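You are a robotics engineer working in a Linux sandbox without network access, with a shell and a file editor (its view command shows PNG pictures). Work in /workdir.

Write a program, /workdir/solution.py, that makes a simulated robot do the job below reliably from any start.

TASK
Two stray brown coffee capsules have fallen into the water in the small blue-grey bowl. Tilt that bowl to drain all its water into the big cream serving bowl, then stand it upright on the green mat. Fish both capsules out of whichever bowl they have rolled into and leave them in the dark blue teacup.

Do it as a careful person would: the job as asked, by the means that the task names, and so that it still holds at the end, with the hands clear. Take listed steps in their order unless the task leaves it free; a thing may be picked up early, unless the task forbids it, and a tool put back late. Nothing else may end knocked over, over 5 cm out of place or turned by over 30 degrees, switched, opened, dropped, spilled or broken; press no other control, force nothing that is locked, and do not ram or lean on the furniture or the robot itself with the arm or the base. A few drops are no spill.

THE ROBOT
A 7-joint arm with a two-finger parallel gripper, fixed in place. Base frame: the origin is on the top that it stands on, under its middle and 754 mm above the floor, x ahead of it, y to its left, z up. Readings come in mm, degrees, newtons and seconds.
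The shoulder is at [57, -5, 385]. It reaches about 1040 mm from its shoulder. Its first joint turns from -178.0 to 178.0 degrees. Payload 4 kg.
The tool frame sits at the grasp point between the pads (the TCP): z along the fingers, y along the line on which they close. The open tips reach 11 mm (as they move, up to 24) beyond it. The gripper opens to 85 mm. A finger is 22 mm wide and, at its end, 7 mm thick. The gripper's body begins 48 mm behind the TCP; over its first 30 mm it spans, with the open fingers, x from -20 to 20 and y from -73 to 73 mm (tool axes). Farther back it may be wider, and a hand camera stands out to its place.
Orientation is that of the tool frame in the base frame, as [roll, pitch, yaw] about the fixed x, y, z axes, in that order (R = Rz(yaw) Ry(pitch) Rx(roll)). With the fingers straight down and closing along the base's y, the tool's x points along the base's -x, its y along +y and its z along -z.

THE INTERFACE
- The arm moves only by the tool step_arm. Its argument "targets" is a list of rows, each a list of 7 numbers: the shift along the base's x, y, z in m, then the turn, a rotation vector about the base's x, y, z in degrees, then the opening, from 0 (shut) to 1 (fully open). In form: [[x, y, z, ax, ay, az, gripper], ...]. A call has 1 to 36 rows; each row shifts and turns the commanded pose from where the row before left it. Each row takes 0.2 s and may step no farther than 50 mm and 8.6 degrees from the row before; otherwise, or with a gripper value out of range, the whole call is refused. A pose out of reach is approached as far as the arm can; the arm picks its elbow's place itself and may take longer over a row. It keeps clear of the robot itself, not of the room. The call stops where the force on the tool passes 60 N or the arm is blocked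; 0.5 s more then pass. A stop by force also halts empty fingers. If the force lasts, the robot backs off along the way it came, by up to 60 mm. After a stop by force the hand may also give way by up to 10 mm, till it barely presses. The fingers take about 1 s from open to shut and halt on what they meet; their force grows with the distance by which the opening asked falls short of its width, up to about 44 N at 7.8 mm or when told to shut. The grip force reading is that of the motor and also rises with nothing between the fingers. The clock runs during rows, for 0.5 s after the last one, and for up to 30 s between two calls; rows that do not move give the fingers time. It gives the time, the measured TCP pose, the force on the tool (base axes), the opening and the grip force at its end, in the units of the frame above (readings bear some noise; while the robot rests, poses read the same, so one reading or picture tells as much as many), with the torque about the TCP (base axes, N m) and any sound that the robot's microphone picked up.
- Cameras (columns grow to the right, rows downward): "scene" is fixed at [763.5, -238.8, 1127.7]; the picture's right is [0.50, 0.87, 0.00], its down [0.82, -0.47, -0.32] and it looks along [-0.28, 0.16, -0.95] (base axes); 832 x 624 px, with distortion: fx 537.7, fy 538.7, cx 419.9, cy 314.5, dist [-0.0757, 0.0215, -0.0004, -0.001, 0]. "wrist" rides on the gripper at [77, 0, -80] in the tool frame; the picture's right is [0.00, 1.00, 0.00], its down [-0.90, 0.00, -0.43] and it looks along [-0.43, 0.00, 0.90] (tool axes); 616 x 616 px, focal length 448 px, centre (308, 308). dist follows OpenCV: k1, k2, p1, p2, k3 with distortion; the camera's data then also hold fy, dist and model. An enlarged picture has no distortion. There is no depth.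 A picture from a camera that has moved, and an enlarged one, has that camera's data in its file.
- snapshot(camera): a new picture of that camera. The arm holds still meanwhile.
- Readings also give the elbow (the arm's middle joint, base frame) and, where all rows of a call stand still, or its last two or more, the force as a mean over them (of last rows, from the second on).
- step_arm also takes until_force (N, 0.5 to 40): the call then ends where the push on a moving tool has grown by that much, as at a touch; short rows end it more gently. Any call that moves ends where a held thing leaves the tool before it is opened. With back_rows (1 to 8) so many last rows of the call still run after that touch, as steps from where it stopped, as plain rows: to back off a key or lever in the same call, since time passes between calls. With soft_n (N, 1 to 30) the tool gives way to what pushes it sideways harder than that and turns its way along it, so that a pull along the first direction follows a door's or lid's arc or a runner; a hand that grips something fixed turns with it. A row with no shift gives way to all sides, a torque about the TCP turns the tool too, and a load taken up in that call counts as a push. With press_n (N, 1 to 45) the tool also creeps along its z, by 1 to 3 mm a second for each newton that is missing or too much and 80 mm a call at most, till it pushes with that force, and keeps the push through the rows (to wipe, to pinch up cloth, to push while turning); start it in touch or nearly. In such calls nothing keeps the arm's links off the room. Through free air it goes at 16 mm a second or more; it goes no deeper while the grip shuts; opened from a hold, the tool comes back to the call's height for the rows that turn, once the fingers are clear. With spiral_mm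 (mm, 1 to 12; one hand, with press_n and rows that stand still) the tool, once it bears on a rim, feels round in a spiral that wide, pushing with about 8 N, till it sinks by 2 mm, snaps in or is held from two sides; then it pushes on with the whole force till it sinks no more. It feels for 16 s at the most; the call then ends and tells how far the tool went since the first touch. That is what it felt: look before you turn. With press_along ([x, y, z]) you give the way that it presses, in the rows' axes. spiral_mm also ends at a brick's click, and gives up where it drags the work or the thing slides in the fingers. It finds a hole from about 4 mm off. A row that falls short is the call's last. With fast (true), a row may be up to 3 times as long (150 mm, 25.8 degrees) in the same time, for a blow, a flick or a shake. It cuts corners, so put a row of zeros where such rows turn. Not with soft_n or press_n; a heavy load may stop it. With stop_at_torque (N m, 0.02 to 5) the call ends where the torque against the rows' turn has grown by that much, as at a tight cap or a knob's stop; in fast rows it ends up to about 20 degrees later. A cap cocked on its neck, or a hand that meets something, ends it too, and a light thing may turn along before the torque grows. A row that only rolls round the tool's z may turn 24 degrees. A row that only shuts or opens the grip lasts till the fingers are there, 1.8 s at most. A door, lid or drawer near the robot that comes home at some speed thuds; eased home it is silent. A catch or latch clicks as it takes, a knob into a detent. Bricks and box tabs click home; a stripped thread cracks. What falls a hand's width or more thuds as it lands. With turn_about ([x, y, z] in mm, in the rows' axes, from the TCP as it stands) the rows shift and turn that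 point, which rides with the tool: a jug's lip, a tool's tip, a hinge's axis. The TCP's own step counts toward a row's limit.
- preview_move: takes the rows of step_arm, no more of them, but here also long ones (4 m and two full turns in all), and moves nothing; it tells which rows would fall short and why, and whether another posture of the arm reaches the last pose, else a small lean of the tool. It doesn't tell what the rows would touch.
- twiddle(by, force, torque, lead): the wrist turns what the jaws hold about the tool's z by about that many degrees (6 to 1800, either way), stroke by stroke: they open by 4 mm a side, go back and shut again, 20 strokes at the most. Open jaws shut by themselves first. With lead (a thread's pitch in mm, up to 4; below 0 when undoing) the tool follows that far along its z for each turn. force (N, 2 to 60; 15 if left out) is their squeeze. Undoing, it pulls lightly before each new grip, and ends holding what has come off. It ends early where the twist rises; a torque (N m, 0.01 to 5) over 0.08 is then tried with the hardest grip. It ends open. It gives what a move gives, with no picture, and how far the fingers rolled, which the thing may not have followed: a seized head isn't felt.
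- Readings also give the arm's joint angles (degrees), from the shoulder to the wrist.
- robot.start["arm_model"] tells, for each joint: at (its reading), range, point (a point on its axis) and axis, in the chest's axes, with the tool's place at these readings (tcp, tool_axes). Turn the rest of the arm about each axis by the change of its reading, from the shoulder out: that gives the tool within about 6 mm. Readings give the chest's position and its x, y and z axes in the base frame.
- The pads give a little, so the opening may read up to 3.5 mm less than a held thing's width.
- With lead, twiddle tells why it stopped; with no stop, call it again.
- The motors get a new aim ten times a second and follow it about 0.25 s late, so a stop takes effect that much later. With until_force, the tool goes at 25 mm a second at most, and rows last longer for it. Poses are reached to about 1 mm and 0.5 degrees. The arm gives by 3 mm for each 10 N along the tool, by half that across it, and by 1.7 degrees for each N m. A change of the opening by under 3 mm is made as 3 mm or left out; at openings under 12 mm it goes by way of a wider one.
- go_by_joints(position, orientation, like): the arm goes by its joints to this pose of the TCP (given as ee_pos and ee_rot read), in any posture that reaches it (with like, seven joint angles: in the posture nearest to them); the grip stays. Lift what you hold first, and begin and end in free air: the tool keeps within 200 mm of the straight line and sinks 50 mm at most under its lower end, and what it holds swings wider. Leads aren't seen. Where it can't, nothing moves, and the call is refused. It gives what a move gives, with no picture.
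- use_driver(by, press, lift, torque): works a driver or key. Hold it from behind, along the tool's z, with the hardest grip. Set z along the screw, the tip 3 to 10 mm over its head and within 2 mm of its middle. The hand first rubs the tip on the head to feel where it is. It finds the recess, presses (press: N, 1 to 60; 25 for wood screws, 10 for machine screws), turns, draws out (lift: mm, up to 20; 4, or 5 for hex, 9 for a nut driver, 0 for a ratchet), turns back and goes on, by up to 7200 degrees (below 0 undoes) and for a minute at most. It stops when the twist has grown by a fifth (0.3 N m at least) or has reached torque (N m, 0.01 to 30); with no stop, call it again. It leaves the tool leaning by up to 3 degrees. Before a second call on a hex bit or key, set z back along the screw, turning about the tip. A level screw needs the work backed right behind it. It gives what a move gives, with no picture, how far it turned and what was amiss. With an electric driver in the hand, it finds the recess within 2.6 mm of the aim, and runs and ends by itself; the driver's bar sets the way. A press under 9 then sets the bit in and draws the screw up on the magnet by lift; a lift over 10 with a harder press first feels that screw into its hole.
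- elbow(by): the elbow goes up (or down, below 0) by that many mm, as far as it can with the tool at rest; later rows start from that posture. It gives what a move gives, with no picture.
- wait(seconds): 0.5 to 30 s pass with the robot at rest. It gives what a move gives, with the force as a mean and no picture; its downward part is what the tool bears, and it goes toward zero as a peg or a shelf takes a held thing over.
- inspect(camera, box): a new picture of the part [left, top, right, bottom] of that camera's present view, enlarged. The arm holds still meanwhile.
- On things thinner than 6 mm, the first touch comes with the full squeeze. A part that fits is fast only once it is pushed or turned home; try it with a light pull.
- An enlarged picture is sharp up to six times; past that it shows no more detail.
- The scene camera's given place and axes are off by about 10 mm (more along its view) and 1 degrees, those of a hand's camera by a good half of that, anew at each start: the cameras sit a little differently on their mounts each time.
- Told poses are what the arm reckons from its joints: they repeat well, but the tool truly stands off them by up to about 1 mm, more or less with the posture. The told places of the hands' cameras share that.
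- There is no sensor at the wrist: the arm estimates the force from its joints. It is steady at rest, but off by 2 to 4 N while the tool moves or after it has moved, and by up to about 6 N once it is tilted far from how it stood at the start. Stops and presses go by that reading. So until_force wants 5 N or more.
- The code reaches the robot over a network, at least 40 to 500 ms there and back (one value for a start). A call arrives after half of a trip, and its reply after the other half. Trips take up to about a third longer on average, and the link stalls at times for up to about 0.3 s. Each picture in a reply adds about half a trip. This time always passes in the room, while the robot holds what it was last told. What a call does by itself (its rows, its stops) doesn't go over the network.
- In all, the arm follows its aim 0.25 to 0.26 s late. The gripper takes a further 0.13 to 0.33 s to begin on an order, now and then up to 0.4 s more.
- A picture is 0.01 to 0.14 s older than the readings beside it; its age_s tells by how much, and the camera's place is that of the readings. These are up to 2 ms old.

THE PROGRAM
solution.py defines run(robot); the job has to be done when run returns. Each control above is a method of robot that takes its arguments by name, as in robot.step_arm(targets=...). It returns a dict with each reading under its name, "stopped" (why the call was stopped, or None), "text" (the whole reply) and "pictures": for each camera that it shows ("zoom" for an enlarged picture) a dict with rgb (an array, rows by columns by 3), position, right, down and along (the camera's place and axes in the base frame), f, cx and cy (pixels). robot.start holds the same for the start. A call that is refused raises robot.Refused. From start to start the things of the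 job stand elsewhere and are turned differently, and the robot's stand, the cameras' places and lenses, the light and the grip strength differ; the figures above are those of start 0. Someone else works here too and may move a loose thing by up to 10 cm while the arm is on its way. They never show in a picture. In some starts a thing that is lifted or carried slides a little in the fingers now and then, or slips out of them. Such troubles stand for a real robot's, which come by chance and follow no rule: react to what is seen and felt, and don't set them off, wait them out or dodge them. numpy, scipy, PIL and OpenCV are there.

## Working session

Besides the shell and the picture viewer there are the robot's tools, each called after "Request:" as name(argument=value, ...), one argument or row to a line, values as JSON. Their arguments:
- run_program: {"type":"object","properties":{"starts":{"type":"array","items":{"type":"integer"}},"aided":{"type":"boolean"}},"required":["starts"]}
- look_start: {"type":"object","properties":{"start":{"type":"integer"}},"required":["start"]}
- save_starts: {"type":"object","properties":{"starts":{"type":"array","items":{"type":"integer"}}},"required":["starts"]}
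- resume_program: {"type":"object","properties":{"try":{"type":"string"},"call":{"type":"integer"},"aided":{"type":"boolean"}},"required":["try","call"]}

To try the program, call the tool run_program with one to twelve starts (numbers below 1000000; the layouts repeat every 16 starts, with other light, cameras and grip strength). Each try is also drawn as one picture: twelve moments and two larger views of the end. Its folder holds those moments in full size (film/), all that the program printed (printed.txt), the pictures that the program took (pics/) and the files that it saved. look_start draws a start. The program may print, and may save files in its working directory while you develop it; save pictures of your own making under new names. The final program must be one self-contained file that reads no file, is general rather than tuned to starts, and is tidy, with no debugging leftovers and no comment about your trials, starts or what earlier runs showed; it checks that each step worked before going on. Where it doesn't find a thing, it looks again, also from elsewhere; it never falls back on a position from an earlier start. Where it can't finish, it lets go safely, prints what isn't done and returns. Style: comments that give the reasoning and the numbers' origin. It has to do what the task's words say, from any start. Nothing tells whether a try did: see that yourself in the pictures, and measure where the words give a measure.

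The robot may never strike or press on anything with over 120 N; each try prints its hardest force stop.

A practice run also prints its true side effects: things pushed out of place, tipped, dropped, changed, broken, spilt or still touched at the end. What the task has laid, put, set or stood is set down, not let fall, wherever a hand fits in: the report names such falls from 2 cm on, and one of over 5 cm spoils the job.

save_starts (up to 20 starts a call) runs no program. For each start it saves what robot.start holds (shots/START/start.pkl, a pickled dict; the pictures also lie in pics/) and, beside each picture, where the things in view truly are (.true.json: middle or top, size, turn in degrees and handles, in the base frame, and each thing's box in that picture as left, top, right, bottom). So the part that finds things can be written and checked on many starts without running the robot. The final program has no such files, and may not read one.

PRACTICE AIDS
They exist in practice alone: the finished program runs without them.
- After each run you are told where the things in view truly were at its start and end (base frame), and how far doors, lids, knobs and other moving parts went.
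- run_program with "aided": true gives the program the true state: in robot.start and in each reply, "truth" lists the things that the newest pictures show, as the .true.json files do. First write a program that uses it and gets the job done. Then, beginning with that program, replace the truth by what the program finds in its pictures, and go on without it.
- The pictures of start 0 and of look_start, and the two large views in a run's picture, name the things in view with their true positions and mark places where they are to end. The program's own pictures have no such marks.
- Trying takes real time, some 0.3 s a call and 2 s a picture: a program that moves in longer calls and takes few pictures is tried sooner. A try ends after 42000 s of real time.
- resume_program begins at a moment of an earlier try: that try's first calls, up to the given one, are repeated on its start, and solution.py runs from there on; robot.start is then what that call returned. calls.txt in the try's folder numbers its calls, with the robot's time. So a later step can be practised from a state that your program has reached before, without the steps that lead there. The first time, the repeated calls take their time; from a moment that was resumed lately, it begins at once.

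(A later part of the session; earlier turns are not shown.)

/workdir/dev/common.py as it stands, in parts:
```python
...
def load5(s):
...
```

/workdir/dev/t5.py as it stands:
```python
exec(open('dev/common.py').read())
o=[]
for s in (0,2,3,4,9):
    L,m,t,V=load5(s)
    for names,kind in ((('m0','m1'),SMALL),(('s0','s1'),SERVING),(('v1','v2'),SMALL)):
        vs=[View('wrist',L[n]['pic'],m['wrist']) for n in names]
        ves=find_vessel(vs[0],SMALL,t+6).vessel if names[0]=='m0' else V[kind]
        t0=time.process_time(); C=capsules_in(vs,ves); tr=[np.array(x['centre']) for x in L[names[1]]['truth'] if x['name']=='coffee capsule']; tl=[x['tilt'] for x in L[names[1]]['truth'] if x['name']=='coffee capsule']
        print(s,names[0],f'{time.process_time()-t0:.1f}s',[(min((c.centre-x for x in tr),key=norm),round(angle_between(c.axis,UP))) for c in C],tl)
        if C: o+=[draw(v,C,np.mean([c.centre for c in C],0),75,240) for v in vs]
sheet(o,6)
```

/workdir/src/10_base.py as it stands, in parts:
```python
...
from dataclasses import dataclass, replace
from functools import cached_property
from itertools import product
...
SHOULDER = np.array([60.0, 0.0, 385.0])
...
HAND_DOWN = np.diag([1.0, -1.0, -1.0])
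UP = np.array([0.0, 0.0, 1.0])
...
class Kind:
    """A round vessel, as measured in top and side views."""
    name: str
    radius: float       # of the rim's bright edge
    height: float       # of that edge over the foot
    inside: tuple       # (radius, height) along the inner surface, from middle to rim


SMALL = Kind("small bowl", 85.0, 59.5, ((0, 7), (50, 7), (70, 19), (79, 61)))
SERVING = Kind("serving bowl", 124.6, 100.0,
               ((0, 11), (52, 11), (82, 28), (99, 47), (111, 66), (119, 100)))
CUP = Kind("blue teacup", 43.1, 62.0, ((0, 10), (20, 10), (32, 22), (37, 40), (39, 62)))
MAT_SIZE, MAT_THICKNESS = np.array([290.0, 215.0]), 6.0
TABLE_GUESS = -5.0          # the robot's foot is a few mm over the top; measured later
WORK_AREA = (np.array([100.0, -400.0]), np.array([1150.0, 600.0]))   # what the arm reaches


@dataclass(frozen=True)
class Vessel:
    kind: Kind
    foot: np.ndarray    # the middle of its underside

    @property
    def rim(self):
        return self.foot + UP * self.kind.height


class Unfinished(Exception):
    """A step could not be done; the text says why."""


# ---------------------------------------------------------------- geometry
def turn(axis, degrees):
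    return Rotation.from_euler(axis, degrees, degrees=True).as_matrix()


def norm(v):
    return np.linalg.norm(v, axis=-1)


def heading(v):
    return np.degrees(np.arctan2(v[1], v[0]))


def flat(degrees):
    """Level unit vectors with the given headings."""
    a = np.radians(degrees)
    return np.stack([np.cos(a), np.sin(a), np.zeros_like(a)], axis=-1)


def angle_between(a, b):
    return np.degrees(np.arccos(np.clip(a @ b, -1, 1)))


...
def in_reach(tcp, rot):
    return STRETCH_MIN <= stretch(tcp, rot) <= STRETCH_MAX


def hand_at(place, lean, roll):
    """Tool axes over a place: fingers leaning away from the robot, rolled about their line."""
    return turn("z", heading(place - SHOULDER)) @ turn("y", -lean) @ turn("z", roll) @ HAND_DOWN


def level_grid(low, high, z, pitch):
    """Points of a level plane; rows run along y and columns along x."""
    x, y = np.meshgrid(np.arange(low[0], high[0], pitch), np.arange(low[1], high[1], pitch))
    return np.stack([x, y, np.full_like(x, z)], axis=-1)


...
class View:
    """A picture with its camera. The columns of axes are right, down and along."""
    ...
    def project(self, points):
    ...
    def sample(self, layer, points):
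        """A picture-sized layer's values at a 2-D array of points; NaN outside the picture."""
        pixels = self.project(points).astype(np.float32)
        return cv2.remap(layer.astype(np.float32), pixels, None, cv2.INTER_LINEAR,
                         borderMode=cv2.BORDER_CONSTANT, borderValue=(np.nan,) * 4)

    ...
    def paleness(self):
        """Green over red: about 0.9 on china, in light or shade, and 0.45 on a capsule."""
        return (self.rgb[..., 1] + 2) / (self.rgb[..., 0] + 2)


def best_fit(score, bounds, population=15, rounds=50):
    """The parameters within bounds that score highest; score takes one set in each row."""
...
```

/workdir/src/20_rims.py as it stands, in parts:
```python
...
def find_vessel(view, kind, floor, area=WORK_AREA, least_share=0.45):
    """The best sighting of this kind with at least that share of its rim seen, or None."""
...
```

```bash
cd /workdir; python3 - <<'EOF'
s=open('src/10_base.py').read()
a=s.index('    inside: tuple'); b=s.index('MAT_SIZE,')
s=s[:a]+'''    inside: tuple       # (radius, height) along the inner surface, from middle to rim

    @cached_property
    def gap_map(self):
        """Signed distance from the china by height (rows) and radius (columns), in 1 mm
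        cells. All between the inner surface and the table counts as china."""
        z, r = np.mgrid[:300, :300]
        radii, heights = np.array(self.inside).T
        solid = (z <= np.interp(r, radii, heights)) & (r <= self.radius + 1) | (z == 0)
        return np.where(solid, 1 - ndimage.distance_transform_edt(solid),
                        ndimage.distance_transform_edt(~solid))


SMALL = Kind("small bowl", 85.0, 59.5, ((0, 6), (56, 6), (70, 21), (79, 61)))
SERVING = Kind("serving bowl", 124.6, 100.0,
               ((0, 8), (52, 8), (83, 33), (95, 45), (108, 66), (119, 100)))
CUP = Kind("blue teacup", 43.1, 62.0,
           ((0, 9), (12, 9), (21, 14), (27, 19), (33, 28), (37, 40), (39.5, 62)))
'''+s[b:]
s=s.replace('"""A round vessel, as measured in top and side views."""','"""A round vessel: the outside as measured in pictures, the inside by touch."""')
s=s.replace('''        return self.foot + UP * self.kind.height
''','''        return self.foot + UP * self.kind.height

    def around(self, margin):
        return self.foot[:2] - margin, self.foot[:2] + margin

    def distance(self, points):
        """How far points are from it or from what it stands on; below 0 inside."""
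        local = points - self.foot
        return ndimage.map_coordinates(self.kind.gap_map, [local[..., 2], norm(local[..., :2])],
                                       order=1, mode="nearest") + np.minimum(local[..., 2], 0)
''')
s=s.replace("from functools import cached_property","from functools import cache, cached_property")
open('src/10_base.py','w').write(s)
EOF
cat > src/25_capsules.py <<'EOF'
# ---------------------------------------------------------------- finding capsules
# A capsule is a cone 27 long with a thin flange at its wide end, shut by a pale foil.
HALF_LENGTH, NARROW_RADIUS, WIDE_RADIUS = 13.5, 11.8, 15.0
FLANGE_RADIUS, FOIL_RADIUS = 18.5, 16.0
PATCH_PITCH = 1.5
PATCH = np.array([uv for uv in product(np.arange(-24, 25, PATCH_PITCH), repeat=2)
                  if np.hypot(*uv) < 25], np.float32)       # covers a capsule at any angle


def capsule_edges(centres, axes):
    """For each pose, points round the flange and round the narrow end: what it rests on."""
    first = np.cross(axes, [0.01, 0.02, 1.0])
    first /= norm(first)[:, None]
    ring = RIM_SPOKES[::10, :2] @ np.stack([first, np.cross(axes, first)], axis=1)
    end = HALF_LENGTH * axes[:, None]
    return centres[:, None] + np.hstack([end + FLANGE_RADIUS * ring, NARROW_RADIUS * ring - end])


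@dataclass(frozen=True, eq=False)
class Capsule:
    centre: np.ndarray
    axis: np.ndarray        # toward the foil

    @property
    def edges(self):
        return capsule_edges(self.centre[None], self.axis[None])[0]

    def distance(self, points):
        """Roughly how far points are from its surface; below 0 inside."""
        along = (points - self.centre) @ self.axis
        across = norm(points - self.centre - along[..., None] * self.axis)
        radius = np.interp(along, [-HALF_LENGTH, 9, HALF_LENGTH],
                           [NARROW_RADIUS, WIDE_RADIUS, FLANGE_RADIUS])
        return np.maximum(np.abs(along) - HALF_LENGTH, across - radius)


@cache
def capsule_looks():
    """For each whole degree between axis and line of sight, over PATCH (first coordinate
    toward the foil): the distance outside the outline, and how brown it is (0 to 1)."""
    angle = np.radians(np.arange(181))[:, None]
    facing, sine = np.cos(angle), np.sin(angle) + 1e-6
    u, v = PATCH.T

    def outside_disc(at, radius):
        """The distance from the ellipse that a cross-section of the capsule shows."""
        squash = np.maximum(np.abs(facing), 0.04)
        w = (u - at * sine) / squash
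        r = np.hypot(w, v) + 1e-6
        return (r - radius) * r / np.maximum(np.hypot(w / squash, v), r)

    at = np.clip(u / sine, -HALF_LENGTH, HALF_LENGTH)
    body = outside_disc(at, np.interp(at, [-HALF_LENGTH, HALF_LENGTH],
                                      [NARROW_RADIUS, WIDE_RADIUS]))
    outside = np.minimum(body, outside_disc(HALF_LENGTH, FLANGE_RADIUS))
    foil = np.clip(0.5 - outside_disc(HALF_LENGTH, FOIL_RADIUS) / PATCH_PITCH, 0, 1)
    brown = np.clip(0.5 - outside / PATCH_PITCH, 0, 1) - foil * (facing > 0.04)
    return outside.astype(np.float32), brown.astype(np.float32)


def capsule_patches(view, centres, axes):
    """For each pose: the pixels of PATCH, and its two rows of capsule_looks."""
    sight = view.position - centres
    sight /= norm(sight)[:, None]
    facing = np.sum(axes * sight, axis=1)
    lengthwise = axes - facing[:, None] * sight
    lengthwise /= norm(lengthwise)[:, None] + 1e-9
    middle = view.project(centres)[:, None]
    steps = np.stack([lengthwise, np.cross(sight, lengthwise)], axis=1)
    pixels = middle + PATCH @ (view.project(centres[:, None] + steps) - middle)
    angle = np.round(np.degrees(np.arccos(np.clip(facing, -1, 1)))).astype(int)
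    outside, brown = capsule_looks()
    return pixels.astype(np.float32), outside[angle], brown[angle]


def brown_evidence(view, vessel):
    """For each pixel in a vessel's opening: from 1 (capsule) to -1 (china). Elsewhere 0."""
    rim = view.project(vessel.rim + RIM_SPOKES * (vessel.kind.radius - 4))
    opening = cv2.fillPoly(np.zeros_like(view.paleness), [np.round(rim).astype(np.int32)], 1) > 0
    if not opening.any():
        return np.zeros_like(view.paleness)
    # Shade makes cream china a little browner, so compare with the china close by.
    china = opening & (view.paleness > 0.8 * np.percentile(view.paleness[opening], 80))
    spread = 15 * view.focal[0] / norm(vessel.foot - view.position)
    near = (cv2.GaussianBlur(view.paleness * china, (0, 0), spread)
            / (cv2.GaussianBlur(china.astype(np.float32), (0, 0), spread) + 1e-6))
    return np.clip((0.84 * near - view.paleness) / 0.08, -1, 1) * opening


def fit_capsule(views, evidence, near, ground):
    """The capsule near a point that explains most evidence, and that area (square mm)."""
    def axes_of(x):
        tilt = np.radians(x[:, 4:])
        return flat(x[:, 3]) * np.sin(tilt) + UP * np.cos(tilt)

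    def score(x):
        centres, axes, total = x[:, :3], axes_of(x), 0.0
        for view, layer in zip(views, evidence):
            pixels, outside, brown = capsule_patches(view, centres, axes)
            seen = cv2.remap(layer, pixels, None, cv2.INTER_LINEAR)
            # Brown on the foil or just outside the outline speaks against the pose.
            stray = (np.clip(3 - outside, 0, 1) - brown) * np.maximum(seen, 0)
            total = total + np.sum(brown * seen - 0.3 * stray, axis=1)
        sunk = np.maximum(-1 - ground.distance(capsule_edges(centres, axes)).min(axis=1), 0)
        return total * PATCH_PITCH ** 2 / len(views) - 40 * sunk

    box = [(c - 13, c + 13) for c in near]
    # Foil up and foil down look too unlike for one search to get from one to the other.
    x, area = max((best_fit(score, box + [(-200, 200), tilts], 14, 50)
                   for tilts in ((0, 35), (35, 90), (90, 145), (145, 180))),
                  key=lambda fit: fit[1])
    return Capsule(x[:3], axes_of(x[None])[0]), area


def without_capsule(views, evidence, capsule):
    """The evidence with what this capsule covers made neutral."""
    rest = []
    for view, layer in zip(views, evidence):
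        pixels, outside, _ = capsule_patches(view, capsule.centre[None], capsule.axis[None])
        hull = cv2.convexHull(np.round(pixels[outside < 1.5]).astype(np.int32))
        rest.append(cv2.fillConvexPoly(layer.copy(), hull, 0))
    return rest


def capsules_in(views, vessel, most):
    """Up to so many capsules that lie or float in a vessel."""
    places = np.vstack([level_grid(*vessel.around(vessel.kind.radius - 10), z, 2.0)
                        for z in vessel.foot[2] + np.arange(22, 58, 4)])
    evidence = [brown_evidence(view, vessel) for view in views]
    capsules, rest = [], evidence
    for _ in range(most + 1):
        # A capsule's middle is a place that lies deep in a brown patch in every view.
        depths = []
        for view, layer in zip(views, rest):
            pixel = norm(vessel.foot - view.position) / view.focal[0]
            solid = ndimage.binary_fill_holes(
                ndimage.binary_dilation(layer > 0, iterations=1 + int(2 / pixel)))
            depths.append(view.sample(ndimage.distance_transform_edt(solid), places) * pixel)
        depth = np.nan_to_num(np.prod(depths, axis=0) ** (1 / len(views)))
        if len(capsules) == most or depth.max() < 4:
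            break
        capsule, area = fit_capsule(views, rest, places.reshape(-1, 3)[depth.argmax()], vessel)
        # The least that a capsule shows is its flange's ring, 270 square mm if sharp.
        if area > 100:
            capsules.append(capsule)
        rest = without_capsule(views, rest, capsule)
    if len(capsules) == 2 and norm(capsules[0].centre - capsules[1].centre) < 50:
        # Neighbours merge in the pictures: fit each again with the other one left out.
        for i in (0, 1):
            rest = without_capsule(views, evidence, capsules[1 - i])
            capsules[i] = fit_capsule(views, rest, capsules[i].centre, vessel)[0]
    return capsules


EOF
cat > src/30_hold.py <<'EOF'
# ---------------------------------------------------------------- holding the small bowl
@dataclass(frozen=True)
class Hold:
    """The held bowl in the tool frame: its rim's middle, and its axes (x to the lip, z up)."""
    middle: np.ndarray
    axes: np.ndarray

    def tool_pose(self, middle, axes):
        rot = axes @ self.axes.T
        return middle - rot @ self.middle, rot


def planned_hold():
    """The wall pinched a quarter turn from the lip, so that no water runs over the hand and
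    the camera ends up on top. The wall leans by 13.5 and tops out 81 from the middle. The
    tips go 38 down it, nearly all of its straight part, against the water's leverage."""
    rot = turn("z", 180) @ turn("x", -13.5) @ HAND_DOWN
    tcp = np.array([0.0, -81.0, 0.0]) + (38 - tip_reach(5)) * rot[:, 2]
    return Hold(-rot.T @ tcp, rot.T)


def measure_hold(views, tcp, rot):
    """How the bowl sits in the fingers now: it settles as they shut, and it may slide."""
    planned = planned_hold()
    spokes = RIM_SPOKES @ planned.axes.T

    def turns(x):
        return Rotation.from_euler("xy", x[..., 3:], degrees=True).as_matrix()

    def score(x):
        middles = tcp + (turns(x) @ planned.middle + x[:, :3]) @ rot.T
        outward = spokes @ np.swapaxes(turns(x), 1, 2) @ rot.T
        total = 0.0
        for view in views:
            pixel = norm(middles[0] - view.position) / view.focal[0]
            inner, outer = (view.sample(view.whiteness, middles[:, None] + outward * (
                SMALL.radius + GLARE * pixel + side * (1 + pixel))) for side in (-1, 1))
            total = total + np.nansum(np.tanh((inner - outer) / 4), axis=1)
        # Where the pictures leave it open, prefer the hold as planned.
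        return total - 0.5 * np.sum((x / [12, 2, 15, 3, 6]) ** 2, axis=1)

    x, _ = best_fit(score, [(-25, 25), (-4, 4), (-8, 32), (-8, 8), (-25, 25)], 30, 80)
    return Hold(turns(x) @ planned.middle + x[:3], turns(x) @ planned.axes)


# Tilt, and the lip's height over the table. The heights keep the small bowl 20 or more
# clear of the serving bowl and the stream short. Water starts to run at 12 to 25 and the
# wall is level at 77; the last steps let the rest run off.
POUR = ((0, 185), (10, 160), (20, 145), (30, 130), (45, 115), (60, 105), (75, 100), (92, 100))


def pour_pose(hold, serving, tilt, height):
    """The tool pose that holds the lip over the serving bowl at this tilt."""
    outward = heading(serving.foot - SHOULDER)
    # Pouring to the right and a little toward the robot keeps the wrist at mid-range and
    # off the laid part of the table. A far bowl needs another way, or its nearer half.
    for nearer, swing in product((0, 25, 50), sorted(range(-40, 41, 2), key=abs)):
        way = outward - 115 + swing
        lip = serving.foot + 15 * flat(way) - nearer * flat(outward) + UP * height
        axes = turn("z", way) @ turn("y", tilt)
        pose = hold.tool_pose(lip - SMALL.radius * axes[:, 0], axes)
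        if in_reach(*pose):
            return pose
    raise Unfinished("the serving bowl is out of reach")


EOF
cat > src/28_hand.py <<'EOF'
# ---------------------------------------------------------------- room for the hand
def tip_reach(width):
    """How far the tips stand beyond the TCP: 24 shut and 11 open, swinging on 57 mm links."""
    return np.sqrt(57 ** 2 - (width / 2 - 5.5) ** 2) - 33


@cache
def hand_points(width):
    """Points that fill the hand at this opening (tool frame), as measured in pictures of it."""
    half, tip = width / 2, tip_reach(width)
    finger = [((-11, 11), (half, half + 7), (tip - 38, tip)),               # pad
              ((-8, 8), (half + 7, half + 13), (tip - 42, tip - 7)),        # its back
              ((-18, 18), (half, half + 15), (tip - 52, tip - 40)),         # knuckle
              ((-14, 14), (half + 15, half + 31), (tip - 70, tip - 45))]    # link
    body = [((-20, 20), (0, 73), (-90, -48)), ((-38, 38), (0, 42), (-160, -80)),
            ((60, 100), (0, 22), (-115, -78)), ((-54, -32), (0, 17), (-120, -82))]
    points = np.array([p for boxes, pitch in ((finger, 8), (body, 20)) for box in boxes
                       for p in product(*(np.linspace(a, b, 1 + int(np.ceil((b - a) / pitch)))
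                                          for a, b in box))])
    return np.vstack([points, points * [1, -1, 1]])


def gap(things, points):
    return min((thing.distance(points).min() for thing in things), default=np.inf)


def plan_grasp(capsule, fixed, loose, away_from):
    """Tool pose and opening to take a capsule, or None. The hand must clear the fixed things,
    should clear the loose ones, and should not shut along a line in away_from again."""
    best, best_cost = None, np.inf
    for lean, sideways, roll in product(range(-20, 56, 5), (0, -12, 12), range(-90, 91, 6)):
        rot = hand_at(capsule.centre, lean, roll) @ turn("x", sideways)
        if not in_reach(capsule.centre - 13 * rot[:, 2], rot):
            continue
        # Across the cone is the surest hold, end to end the next; aslant it may pop out.
        slant = np.degrees(np.arcsin(min(1, abs(rot[:, 1] @ capsule.axis))))
        posture = (min(slant, 100 - slant) ** 2 / 30 + 0.15 * abs(lean) + 0.2 * abs(sideways)
                   + 0.02 * abs(roll) + sum(8 * (rot[:, 1] @ y) ** 8 for y in away_from))
        for depth, opening, aside in product((10, 7, 4), (54, 46), (0, -4, 4)):
            cost = posture + 1.2 * (10 - depth) + 0.4 * (54 - opening) + 0.8 * abs(aside)
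            if cost >= best_cost:
                continue
            tcp = capsule.centre + rot @ [0, aside, depth - tip_reach(30)]
            coming = np.vstack([hand_points(opening) - back * UP for back in (0, 20, 45)])
            coming, shut = (tcp + p @ rot.T for p in (coming, hand_points(28)))
            room = min(gap(fixed, coming), gap(fixed, shut))
            cost += 3 * max(4 - room, 0) + 3 * max(3 - gap(loose, coming), 0)
            cost += 1.5 * max(1 - gap(loose, shut), 0)
            if room > 1 and cost < best_cost:
                best, best_cost = (tcp, rot, opening), cost
    return best


def plan_release(held, opening, cup, fixed, inside):
    """The tool pose that brings a held capsule (tool frame) lowest in the cup, with the opened
    hand clear of the fixed things and both clear of the capsules inside. Or None."""
    best, best_cost = None, np.inf
    hand = hand_points(round(opening))
    edges = held.edges
    load = np.vstack([edges, (edges + np.roll(edges, len(edges) // 2, axis=0)) / 2])
    heights = np.arange(76, 24, -2)
    for lean, roll, aside in product(range(0, 51, 5), range(-90, 91, 30), range(-15, 16, 5)):
        rot = hand_at(cup.foot, lean, roll)
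        # The first one goes a little to one side, to leave room for the second.
        posture = 0.1 * lean + 0.02 * abs(roll) - (0 if inside else 0.3 * abs(aside))
        base = cup.foot + aside * flat(heading(rot[:, 0])) - rot @ held.centre
        for height in heights:
            tcp = base + UP * height
            fingers, capsule = tcp + hand @ rot.T, tcp + load @ rot.T
            if (gap([cup], fingers) < 2.5 or gap([cup], capsule) < 2.5 or gap(fixed, fingers) < 6
                    or gap(inside, np.vstack([fingers, capsule])) < 1):
                break
            if height + posture < best_cost and in_reach(tcp, rot):
                best, best_cost = (tcp, rot), height + posture
    return best


EOF
python3 dev/t5.py 2>&1 | sed 's/array//g'
cat > dev/t6.py <<'EOF'
exec(open('dev/common.py').read())
for s in (0,2,3,4,9):
    L,m,t,V=load5(s)
    for names in (('held1',),('over','overs'),('t45','t45s'),('mat','mats')):
        vs=[View(c,L[n]['pic'],m[c]) for n,c in zip(names,('wrist','scene'))]; l=L[names[0]]
        t0=time.process_time(); h=measure_hold(vs,l['p'],l['R']); ax=l['R']@h.axes[:,2]; c=l['p']+l['R']@h.middle-29*ax
        tr=[x for x in l['truth'] if x['name']=='washing-up bowl'][0]
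        sv=[find_vessel(v,SERVING,t,V[SERVING].around(120),.1) for v in vs]
        print(s,names[0],f'{time.process_time()-t0:.1f}s',c-tr['centre'],round(angle_between(ax,UP),1),tr['tilt'],h.middle-planned_hold().middle,[(round(f.share,2),round(norm(f.vessel.foot-V[SERVING].foot))) for f in sv if f])
EOF
python3 dev/t6.py
```

```text
Traceback (most recent call last):
  File "/workdir/dev/t5.py", line 8, in <module>
    t0=time.process_time(); C=capsules_in(vs,ves); tr=[np.(x['centre']) for x in L[names[1]]['truth'] if x['name']=='coffee capsule']; tl=[x['tilt'] for x in L[names[1]]['truth'] if x['name']=='coffee capsule']
                              ~~~~~~~~~~~^^^^^^^^
TypeError: capsules_in() missing 1 required positional argument: 'most'
0 held1 0.2s [-4.8  0.1 -2.7] 4.9 2 [ 4.  -0.5 13.5] []
0 over 0.4s [-1.4 -0.4 -0.4] 0.9 2 [ 5.3 -0.9 10.4] [(0.35, 2), (0.72, 0)]
0 t45 0.5s [-1.9  0.9  0.3] 44.7 45 [ 5.3 -0.7  8.3] [(0.12, 100), (0.55, 1)]
0 mat 0.4s [-0.9  2.1 -1. ] 5.0 2 [ 4.9  0.9 18.1] [(1.0, 0)]
2 held1 0.3s [-2.7  0.4 -1. ] 4.2 1 [ 2.3  0.3 10.3] []
2 over 0.4s [-3.2  0.3 15.2] 5.1 1 [ 5.2 -1.3 -8.4] [(0.33, 3), (0.57, 1)]
2 t45 0.5s [ 1.9 -0.6  1.4] 45.4 45 [5.2 1.7 7.3] [(0.15, 99), (0.6, 0)]
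2 mat 0.4s [-1.   0.1 -0.3] 2.8 1 [3.6 1.  8.7] [(1.0, 0)]
3 held1 0.3s [-3.9  0.4 -1.9] 4.0 1 [ 1.4 -0.3  9.4] []
3 over 0.5s [ 4.8 -1.9 -5.3] 1.9 1 [ 4.5  3.1 14.7] [(0.31, 2), (0.43, 9)]
3 t45 0.4s [ 2.3 -0.1 -0.6] 45.3 45 [3.5 0.7 9.3] [(0.17, 112), (0.61, 1)]
3 mat 0.4s [ 1.3  1.6 -2.2] 4.3 1 [4.  0.2 9.9] [(1.0, 0)]
4 held1 0.2s [-4.1 -0.5 -2.1] 2.8 2 [-8.1 -0.3 11.1] []
4 over 0.5s [-0.2 -0.8  0. ] 4.4 2 [-6.3  1.8  9.6] [(0.39, 1), (0.59, 1)]
4 t45 0.6s [ 1.  -0.9 -2.2] 46.2 47 [-7.6  0.8 15.3] [(0.14, 83), (0.56, 2)]
4 mat 0.4s [ 0.1 -0.5  2.7] 3.7 3 [-4.9  0.2 17.9] [(1.0, 0)]
9 held1 0.2s [-3.7 -0.4 -3.8] 3.1 2 [-3.3  0.3 13.1] []
9 over 0.5s [-0.8  0.2  2.2] 4.0 1 [ 0.2  0.5 13.7] [(0.35, 1), (0.68, 0)]
9 t45 0.5s [-1.4  1.6  1.3] 44.6 45 [ 0.4 -1.5 15. ] [(0.16, 97), (0.54, 0)]
9 mat 0.4s [1.4 4.3 8. ] 9.2 1 [0.  0.9 8.7] [(1.0, 0)]
```

```bash
cd /workdir && ls . src dev runs && cat src/10_base.py src/20_rims.py
```

```text
.:
dev
pics
runs
shots
solution.py
src
start0

dev:
a.png
b.png
cal5_0.pkl
cal5_2.pkl
cal5_3.pkl
cal5_4.pkl
cal5_9.pkl
common.py
e1.py
e2.py
e3.py
e4.py
e5.py
kin.py
lib0.py
m0.png
m1.png
m2.png
m3.png
m4.png
mont.py
rect.py
study.py
t1.py
t2.py
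t3.py
t4.py
t5.py
t6.py

runs:
002_start1
003_start1
004_start1
005_start0
005_start2
005_start3
005_start4
005_start8
005_start9
006_start8
007_start8
008_start3

src:
10_base.py
20_rims.py
25_capsules.py
28_hand.py
30_hold.py
"""Drain the small bowl into the serving bowl, stand it on the mat, and put both
coffee capsules into the blue teacup.

The scene camera finds the things roughly. The hand camera measures them, after it
has been calibrated on the rims themselves. The small bowl is pinched by its wall
and tilted about its lip. Each capsule is fitted with a model in two pictures, taken
with a hand pose that clears the bowl, and lowered into the cup. Lengths are in mm,
angles in degrees and forces in N, in the base frame unless said otherwise.
"""
from dataclasses import dataclass, replace
from functools import cache, cached_property
from itertools import product

import cv2
import numpy as np
from scipy import ndimage, optimize
from scipy.spatial.transform import Rotation

# ---------------------------------------------------------------- the robot
SHOULDER = np.array([60.0, 0.0, 385.0])
WRIST_TO_TCP = 309.5        # from the arm model
# Shoulder to wrist is 735 with the arm straight and 243 with the elbow folded.
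# Near either end the arm tracks badly, so poses are planned within these bounds.
STRETCH_MIN, STRETCH_MAX = 285.0, 715.0
OPEN_WIDTH = 85.0
CAMERA_IN_TOOL = np.array([77.0, 0.0, -80.0])
# A line of sight (tool axes) a little above the picture's middle, clear of the fingers.
SIGHT_IN_TOOL = np.array([-0.36, 0.0, 0.933])
# Fingers down and the camera on the far side: the last joint is then at mid-range.
HAND_DOWN = np.diag([1.0, -1.0, -1.0])
UP = np.array([0.0, 0.0, 1.0])


# ---------------------------------------------------------------- the things
@dataclass(frozen=True)
class Kind:
    """A round vessel: the outside as measured in pictures, the inside by touch."""
    name: str
    radius: float       # of the rim's bright edge
    height: float       # of that edge over the foot
    inside: tuple       # (radius, height) along the inner surface, from middle to rim

    @cached_property
    def gap_map(self):
        """Signed distance from the china by height (rows) and radius (columns), in 1 mm
        cells. All between the inner surface and the table counts as china."""
        z, r = np.mgrid[:300, :300]
        radii, heights = np.array(self.inside).T
        solid = (z <= np.interp(r, radii, heights)) & (r <= self.radius + 1) | (z == 0)
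        return np.where(solid, 1 - ndimage.distance_transform_edt(solid),
                        ndimage.distance_transform_edt(~solid))


SMALL = Kind("small bowl", 85.0, 59.5, ((0, 6), (56, 6), (70, 21), (79, 61)))
SERVING = Kind("serving bowl", 124.6, 100.0,
               ((0, 8), (52, 8), (83, 33), (95, 45), (108, 66), (119, 100)))
CUP = Kind("blue teacup", 43.1, 62.0,
           ((0, 9), (12, 9), (21, 14), (27, 19), (33, 28), (37, 40), (39.5, 62)))
MAT_SIZE, MAT_THICKNESS = np.array([290.0, 215.0]), 6.0
TABLE_GUESS = -5.0          # the robot's foot is a few mm over the top; measured later
WORK_AREA = (np.array([100.0, -400.0]), np.array([1150.0, 600.0]))   # what the arm reaches


@dataclass(frozen=True)
class Vessel:
    kind: Kind
    foot: np.ndarray    # the middle of its underside

    @property
    def rim(self):
        return self.foot + UP * self.kind.height

    def around(self, margin):
        return self.foot[:2] - margin, self.foot[:2] + margin

    def distance(self, points):
        """How far points are from it or from what it stands on; below 0 inside."""
        local = points - self.foot
        return ndimage.map_coordinates(self.kind.gap_map, [local[..., 2], norm(local[..., :2])],
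                                       order=1, mode="nearest") + np.minimum(local[..., 2], 0)


class Unfinished(Exception):
    """A step could not be done; the text says why."""


# ---------------------------------------------------------------- geometry
def turn(axis, degrees):
    return Rotation.from_euler(axis, degrees, degrees=True).as_matrix()


def norm(v):
    return np.linalg.norm(v, axis=-1)


def heading(v):
    return np.degrees(np.arctan2(v[1], v[0]))


def flat(degrees):
    """Level unit vectors with the given headings."""
    a = np.radians(degrees)
    return np.stack([np.cos(a), np.sin(a), np.zeros_like(a)], axis=-1)


def angle_between(a, b):
    return np.degrees(np.arccos(np.clip(a @ b, -1, 1)))


def stretch(tcp, rot):
    """The distance from the shoulder to the wrist for a tool pose."""
    return norm(tcp - WRIST_TO_TCP * rot[:, 2] - SHOULDER)


def in_reach(tcp, rot):
    return STRETCH_MIN <= stretch(tcp, rot) <= STRETCH_MAX


def hand_at(place, lean, roll):
    """Tool axes over a place: fingers leaning away from the robot, rolled about their line."""
    return turn("z", heading(place - SHOULDER)) @ turn("y", -lean) @ turn("z", roll) @ HAND_DOWN


def level_grid(low, high, z, pitch):
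    """Points of a level plane; rows run along y and columns along x."""
    x, y = np.meshgrid(np.arange(low[0], high[0], pitch), np.arange(low[1], high[1], pitch))
    return np.stack([x, y, np.full_like(x, z)], axis=-1)


# ---------------------------------------------------------------- pictures
class View:
    """A picture with its camera. The columns of axes are right, down and along."""

    def __init__(self, camera, picture, mount_error):
        self.camera = camera
        self.picture = picture
        self.rgb = cv2.GaussianBlur(np.asarray(picture["rgb"], np.float32), (0, 0), 0.7)
        self.position, self.axes = self.mounted(mount_error)
        self.focal = np.array([picture["f"], picture.get("fy", picture["f"])])
        self.centre = np.array([picture["cx"], picture["cy"]]) - 0.5    # as array indices
        self.distortion = picture.get("dist")

    def mounted(self, error):
        """The told place and axes, corrected by a shift and a turn in the camera's axes."""
        axes = np.column_stack([self.picture[k] for k in ("right", "down", "along")])
        return (self.picture["position"] + axes @ error[:3],
                axes @ Rotation.from_rotvec(error[3:], degrees=True).as_matrix())

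    def project(self, points):
        local = (points - self.position) @ self.axes
        xy = np.clip(local[..., :2] / np.maximum(local[..., 2:], 1.0), -3, 3)
        if self.distortion is not None:
            k1, k2, p1, p2, k3 = self.distortion
            x, y = xy[..., 0], xy[..., 1]
            r2 = x * x + y * y
            gain = 1 + r2 * (k1 + r2 * (k2 + r2 * k3))
            xy = np.stack([x * gain + 2 * p1 * x * y + p2 * (r2 + 2 * x * x),
                           y * gain + 2 * p2 * x * y + p1 * (r2 + 2 * y * y)], axis=-1)
        return xy * self.focal + self.centre

    def sample(self, layer, points):
        """A picture-sized layer's values at a 2-D array of points; NaN outside the picture."""
        pixels = self.project(points).astype(np.float32)
        return cv2.remap(layer.astype(np.float32), pixels, None, cv2.INTER_LINEAR,
                         borderMode=cv2.BORDER_CONSTANT, borderValue=(np.nan,) * 4)

    @cached_property
    def whiteness(self):
        """China is bright in all colours; wood, mat, napkin and blue glaze each lack one.
        The root evens out edges in light and in shade."""
        return np.sqrt(self.rgb.min(axis=2) + 4)

    @cached_property
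    def green(self):
        red, green, blue = np.moveaxis(self.rgb, 2, 0)
        return (green > 1.12 * red + 1) & (green > 1.25 * blue + 2)

    @cached_property
    def paleness(self):
        """Green over red: about 0.9 on china, in light or shade, and 0.45 on a capsule."""
        return (self.rgb[..., 1] + 2) / (self.rgb[..., 0] + 2)


def best_fit(score, bounds, population=15, rounds=50):
    """The parameters within bounds that score highest; score takes one set in each row."""
    result = optimize.differential_evolution(
        lambda x: -score(x.T), bounds, popsize=population, maxiter=rounds, tol=1e-3, seed=0,
        strategy="randtobest1bin", recombination=0.9, vectorized=True, updating="deferred",
        polish=False)
    return result.x, -result.fun


# ---------------------------------------------------------------- finding rims and the mat
RIM_SPOKES = flat(np.arange(0.0, 360.0, 3.0))
GLARE = 0.65                # pixels by which blur moves a bright edge outward


@dataclass
class Sighting:
    """A rim as one picture shows it."""
    view: View
    vessel: Vessel
    radius: float
    points: np.ndarray      # edge points that lie on the fitted circle

    @property
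    def share(self):
        return len(self.points) / len(RIM_SPOKES)


def edge_points(view, centre, spokes, radius, slack):
    """On each spoke, the sharpest outward fall of whiteness within slack of the radius."""
    step = 0.25
    radii = np.arange(radius - slack - 1, radius + slack + 1 + step, step)
    profile = view.sample(view.whiteness, centre + spokes[:, None] * radii[:, None])
    pixel = norm(centre - view.position) / view.focal[0]
    fall = -ndimage.gaussian_filter1d(profile, 0.5 * pixel / step, order=1, mode="nearest")
    fall = np.where(np.isnan(profile).any(axis=1, keepdims=True), 0, fall) * pixel / step
    best = fall.argmax(axis=1)
    # Grain gives falls of up to 0.15 a pixel; a peak at the window's end is no peak.
    good = (fall.max(axis=1) > 0.2) & (best > 1) & (best < len(radii) - 2)
    return (centre + spokes * radii[best, None])[good]


def trace_rim(view, vessel, radius):
    """Fits a level circle to the rim edge near a guess that is good to about 3 mm."""
    circle = np.array([*vessel.rim[:2], radius])
    pixel = norm(vessel.rim - view.position) / view.focal[0]
    # Hand-thrown rims are round to about 1 mm.
    tolerance = 1.0 + 0.4 * pixel
    for slack in (3 + pixel, 1 + pixel):
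        points = edge_points(view, np.array([*circle[:2], vessel.rim[2]]), RIM_SPOKES,
                             circle[2], slack)
        if len(points) < 12:
            return Sighting(view, vessel, radius, points[:0])
        fit = optimize.least_squares(lambda c: norm(points[:, :2] - c[:2]) - c[2], circle,
                                     loss="cauchy", f_scale=tolerance / 2)
        circle = fit.x
    found = replace(vessel, foot=np.array([*circle[:2], vessel.foot[2]]))
    return Sighting(view, found, circle[2], points[np.abs(fit.fun) < tolerance])


def rim_candidates(view, kind, floor, low, high):
    """Circles of this kind's size, bright inside, with their middle between low and high."""
    pitch = 2.0
    border = pitch * np.ceil((kind.radius * 1.05 + 5) / pitch)
    grid = level_grid(low - border, high + border, floor + kind.height, pitch)
    plan = cv2.GaussianBlur(view.sample(view.whiteness, grid), (5, 5), 0.8)
    gy, gx = np.nan_to_num(np.gradient(plan))
    # Faint and strong edges vote nearly alike, so shadows do not matter.
    strength = np.hypot(gx, gy) / (np.hypot(gx, gy) + 0.25)
    direction = np.arctan2(-gy, -gx)
    n = int(border / pitch)
    y, x = np.mgrid[-n:n + 1, -n:n + 1] * pitch
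    # The camera's height error makes a rim look up to 6 % larger or smaller.
    radii = kind.radius * np.array([0.95, 0.975, 1.0, 1.025, 1.05])
    votes = []
    for radius in radii:
        ring = np.exp(-0.5 * ((np.hypot(x, y) - radius) / 1.2) ** 2)
        ring /= 2 * ring.sum()
        # Two harmonics of the angle between edge and ring: only well aligned edges count.
        votes.append(sum(cv2.filter2D(strength * wave(k * direction), -1,
                                      ring * wave(k * np.arctan2(y, x)))
                         for k in (1, 3) for wave in (np.cos, np.sin))[n:-n, n:-n])
    best, size = np.max(votes, axis=0), np.argmax(votes, axis=0)
    rows, columns = np.nonzero((best == ndimage.maximum_filter(best, 11)) & (best > 0.12))
    order = np.argsort(-best[rows, columns])[:10]
    return [trace_rim(view, Vessel(kind, np.array([*grid[r + n, c + n, :2], floor])),
                      radii[size[r, c]]) for r, c in zip(rows[order], columns[order])]


def blue_area(view, vessel):
    """Square mm of blue glaze seen round a rim, out to where a handle would end."""
    radii = vessel.kind.radius + np.arange(-5, 30)
    colours = view.sample(view.rgb, vessel.rim + RIM_SPOKES[:, None] * radii[:, None])
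    # The white lip tells the colour cast of lamp and camera.
    white = np.nanmedian(colours[:, :4], axis=(0, 1)) + 1
    if white[2] < 0.4 * white[0]:       # too brown for china: wood or the teapot
        return 0.0
    red, _, blue = np.moveaxis(colours * white[0] / white, 2, 0)
    return np.sum((blue > 1.6 * red + 10) * radii) * 2 * np.pi / len(RIM_SPOKES)


def find_vessel(view, kind, floor, area=WORK_AREA, least_share=0.45):
    """The best sighting of this kind with at least that share of its rim seen, or None."""
    found = [s for s in rim_candidates(view, kind, floor, *area)
             if s.share >= least_share and abs(s.radius - kind.radius) < 1.5 + 0.06 * kind.radius]
    if kind is CUP:
        # The other cup, the jug and the sugar bowl are as wide, but have no blue on them.
        blue = [blue_area(view, s.vessel) for s in found]
        found = [s for s, b in zip(found, blue) if b > max(30, 0.6 * max(blue))]
    return max(found, key=lambda s: s.share, default=None)


def find_mat(view, table):
    """The middle of the mat's top, or None if its whole extent does not show."""
    pitch = 2.0
    grid = level_grid(WORK_AREA[0] - 100, WORK_AREA[1], table + MAT_THICKNESS, pitch)
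    green = ndimage.binary_opening(view.sample(view.green, grid) > 0.5, iterations=2)
    # Closing bridges the pale line that runs round the mat.
    labels, count = ndimage.label(ndimage.binary_closing(green, iterations=3))
    if count == 0:
        return None
    largest = 1 + np.argmax(np.bincount(labels.ravel())[1:])
    middle, size, _ = cv2.minAreaRect(grid[labels == largest][:, :2].astype(np.float32))
    if np.abs(np.sort(size)[::-1] - MAT_SIZE).max() > 20:
        return None
    return np.array([*middle, table + MAT_THICKNESS])


# ---------------------------------------------------------------- calibrating the cameras
def calibrate(sightings):
    """Fits both cameras' mounts, the table's height and the rims' places to all sightings.

    The mounts are off by up to 15 mm, too much for a capsule. Rims seen from several
    hand poses agree only for the right mount. Returns the mounts' errors by camera, the
    table's height, the vessels by kind, and the worst sighting's misfit.
    """
    cameras = ("wrist", "scene")
    guesses = {s.vessel.kind: s.vessel.foot[:2] for s in sightings}
    kinds = list(guesses)
    # The stated errors of the mounts: three shifts and three turns for each camera.
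    spread = np.repeat([6.0, 0.6, 12.0, 1.0], 3)

    def misfits(x):
        for s in sightings:
            view, kind = s.view, s.vessel.kind
            position, axes = view.mounted(x[:12].reshape(2, 6)[cameras.index(view.camera)])
            rays = (s.points - view.position) @ view.axes @ axes.T
            rays *= (x[12] + kind.height - position[2]) / rays[:, 2:]
            middle = x[13:].reshape(-1, 2)[kinds.index(kind)]
            glare = GLARE * norm(rays) / view.focal[0]
            yield norm((position + rays)[:, :2] - middle) - kind.radius - glare

    start = np.concatenate([np.zeros(12), [TABLE_GUESS], *guesses.values()])
    x = optimize.least_squares(lambda x: np.concatenate([*misfits(x), 3 * x[:12] / spread]),
                               start).x
    vessels = {k: Vessel(k, np.array([*xy, x[12]])) for k, xy in zip(kinds, x[13:].reshape(-1, 2))}
    worst = max(np.sqrt(np.mean(m ** 2)) for m in misfits(x))
    return dict(zip(cameras, x[:12].reshape(2, 6))), x[12], vessels, worst
```

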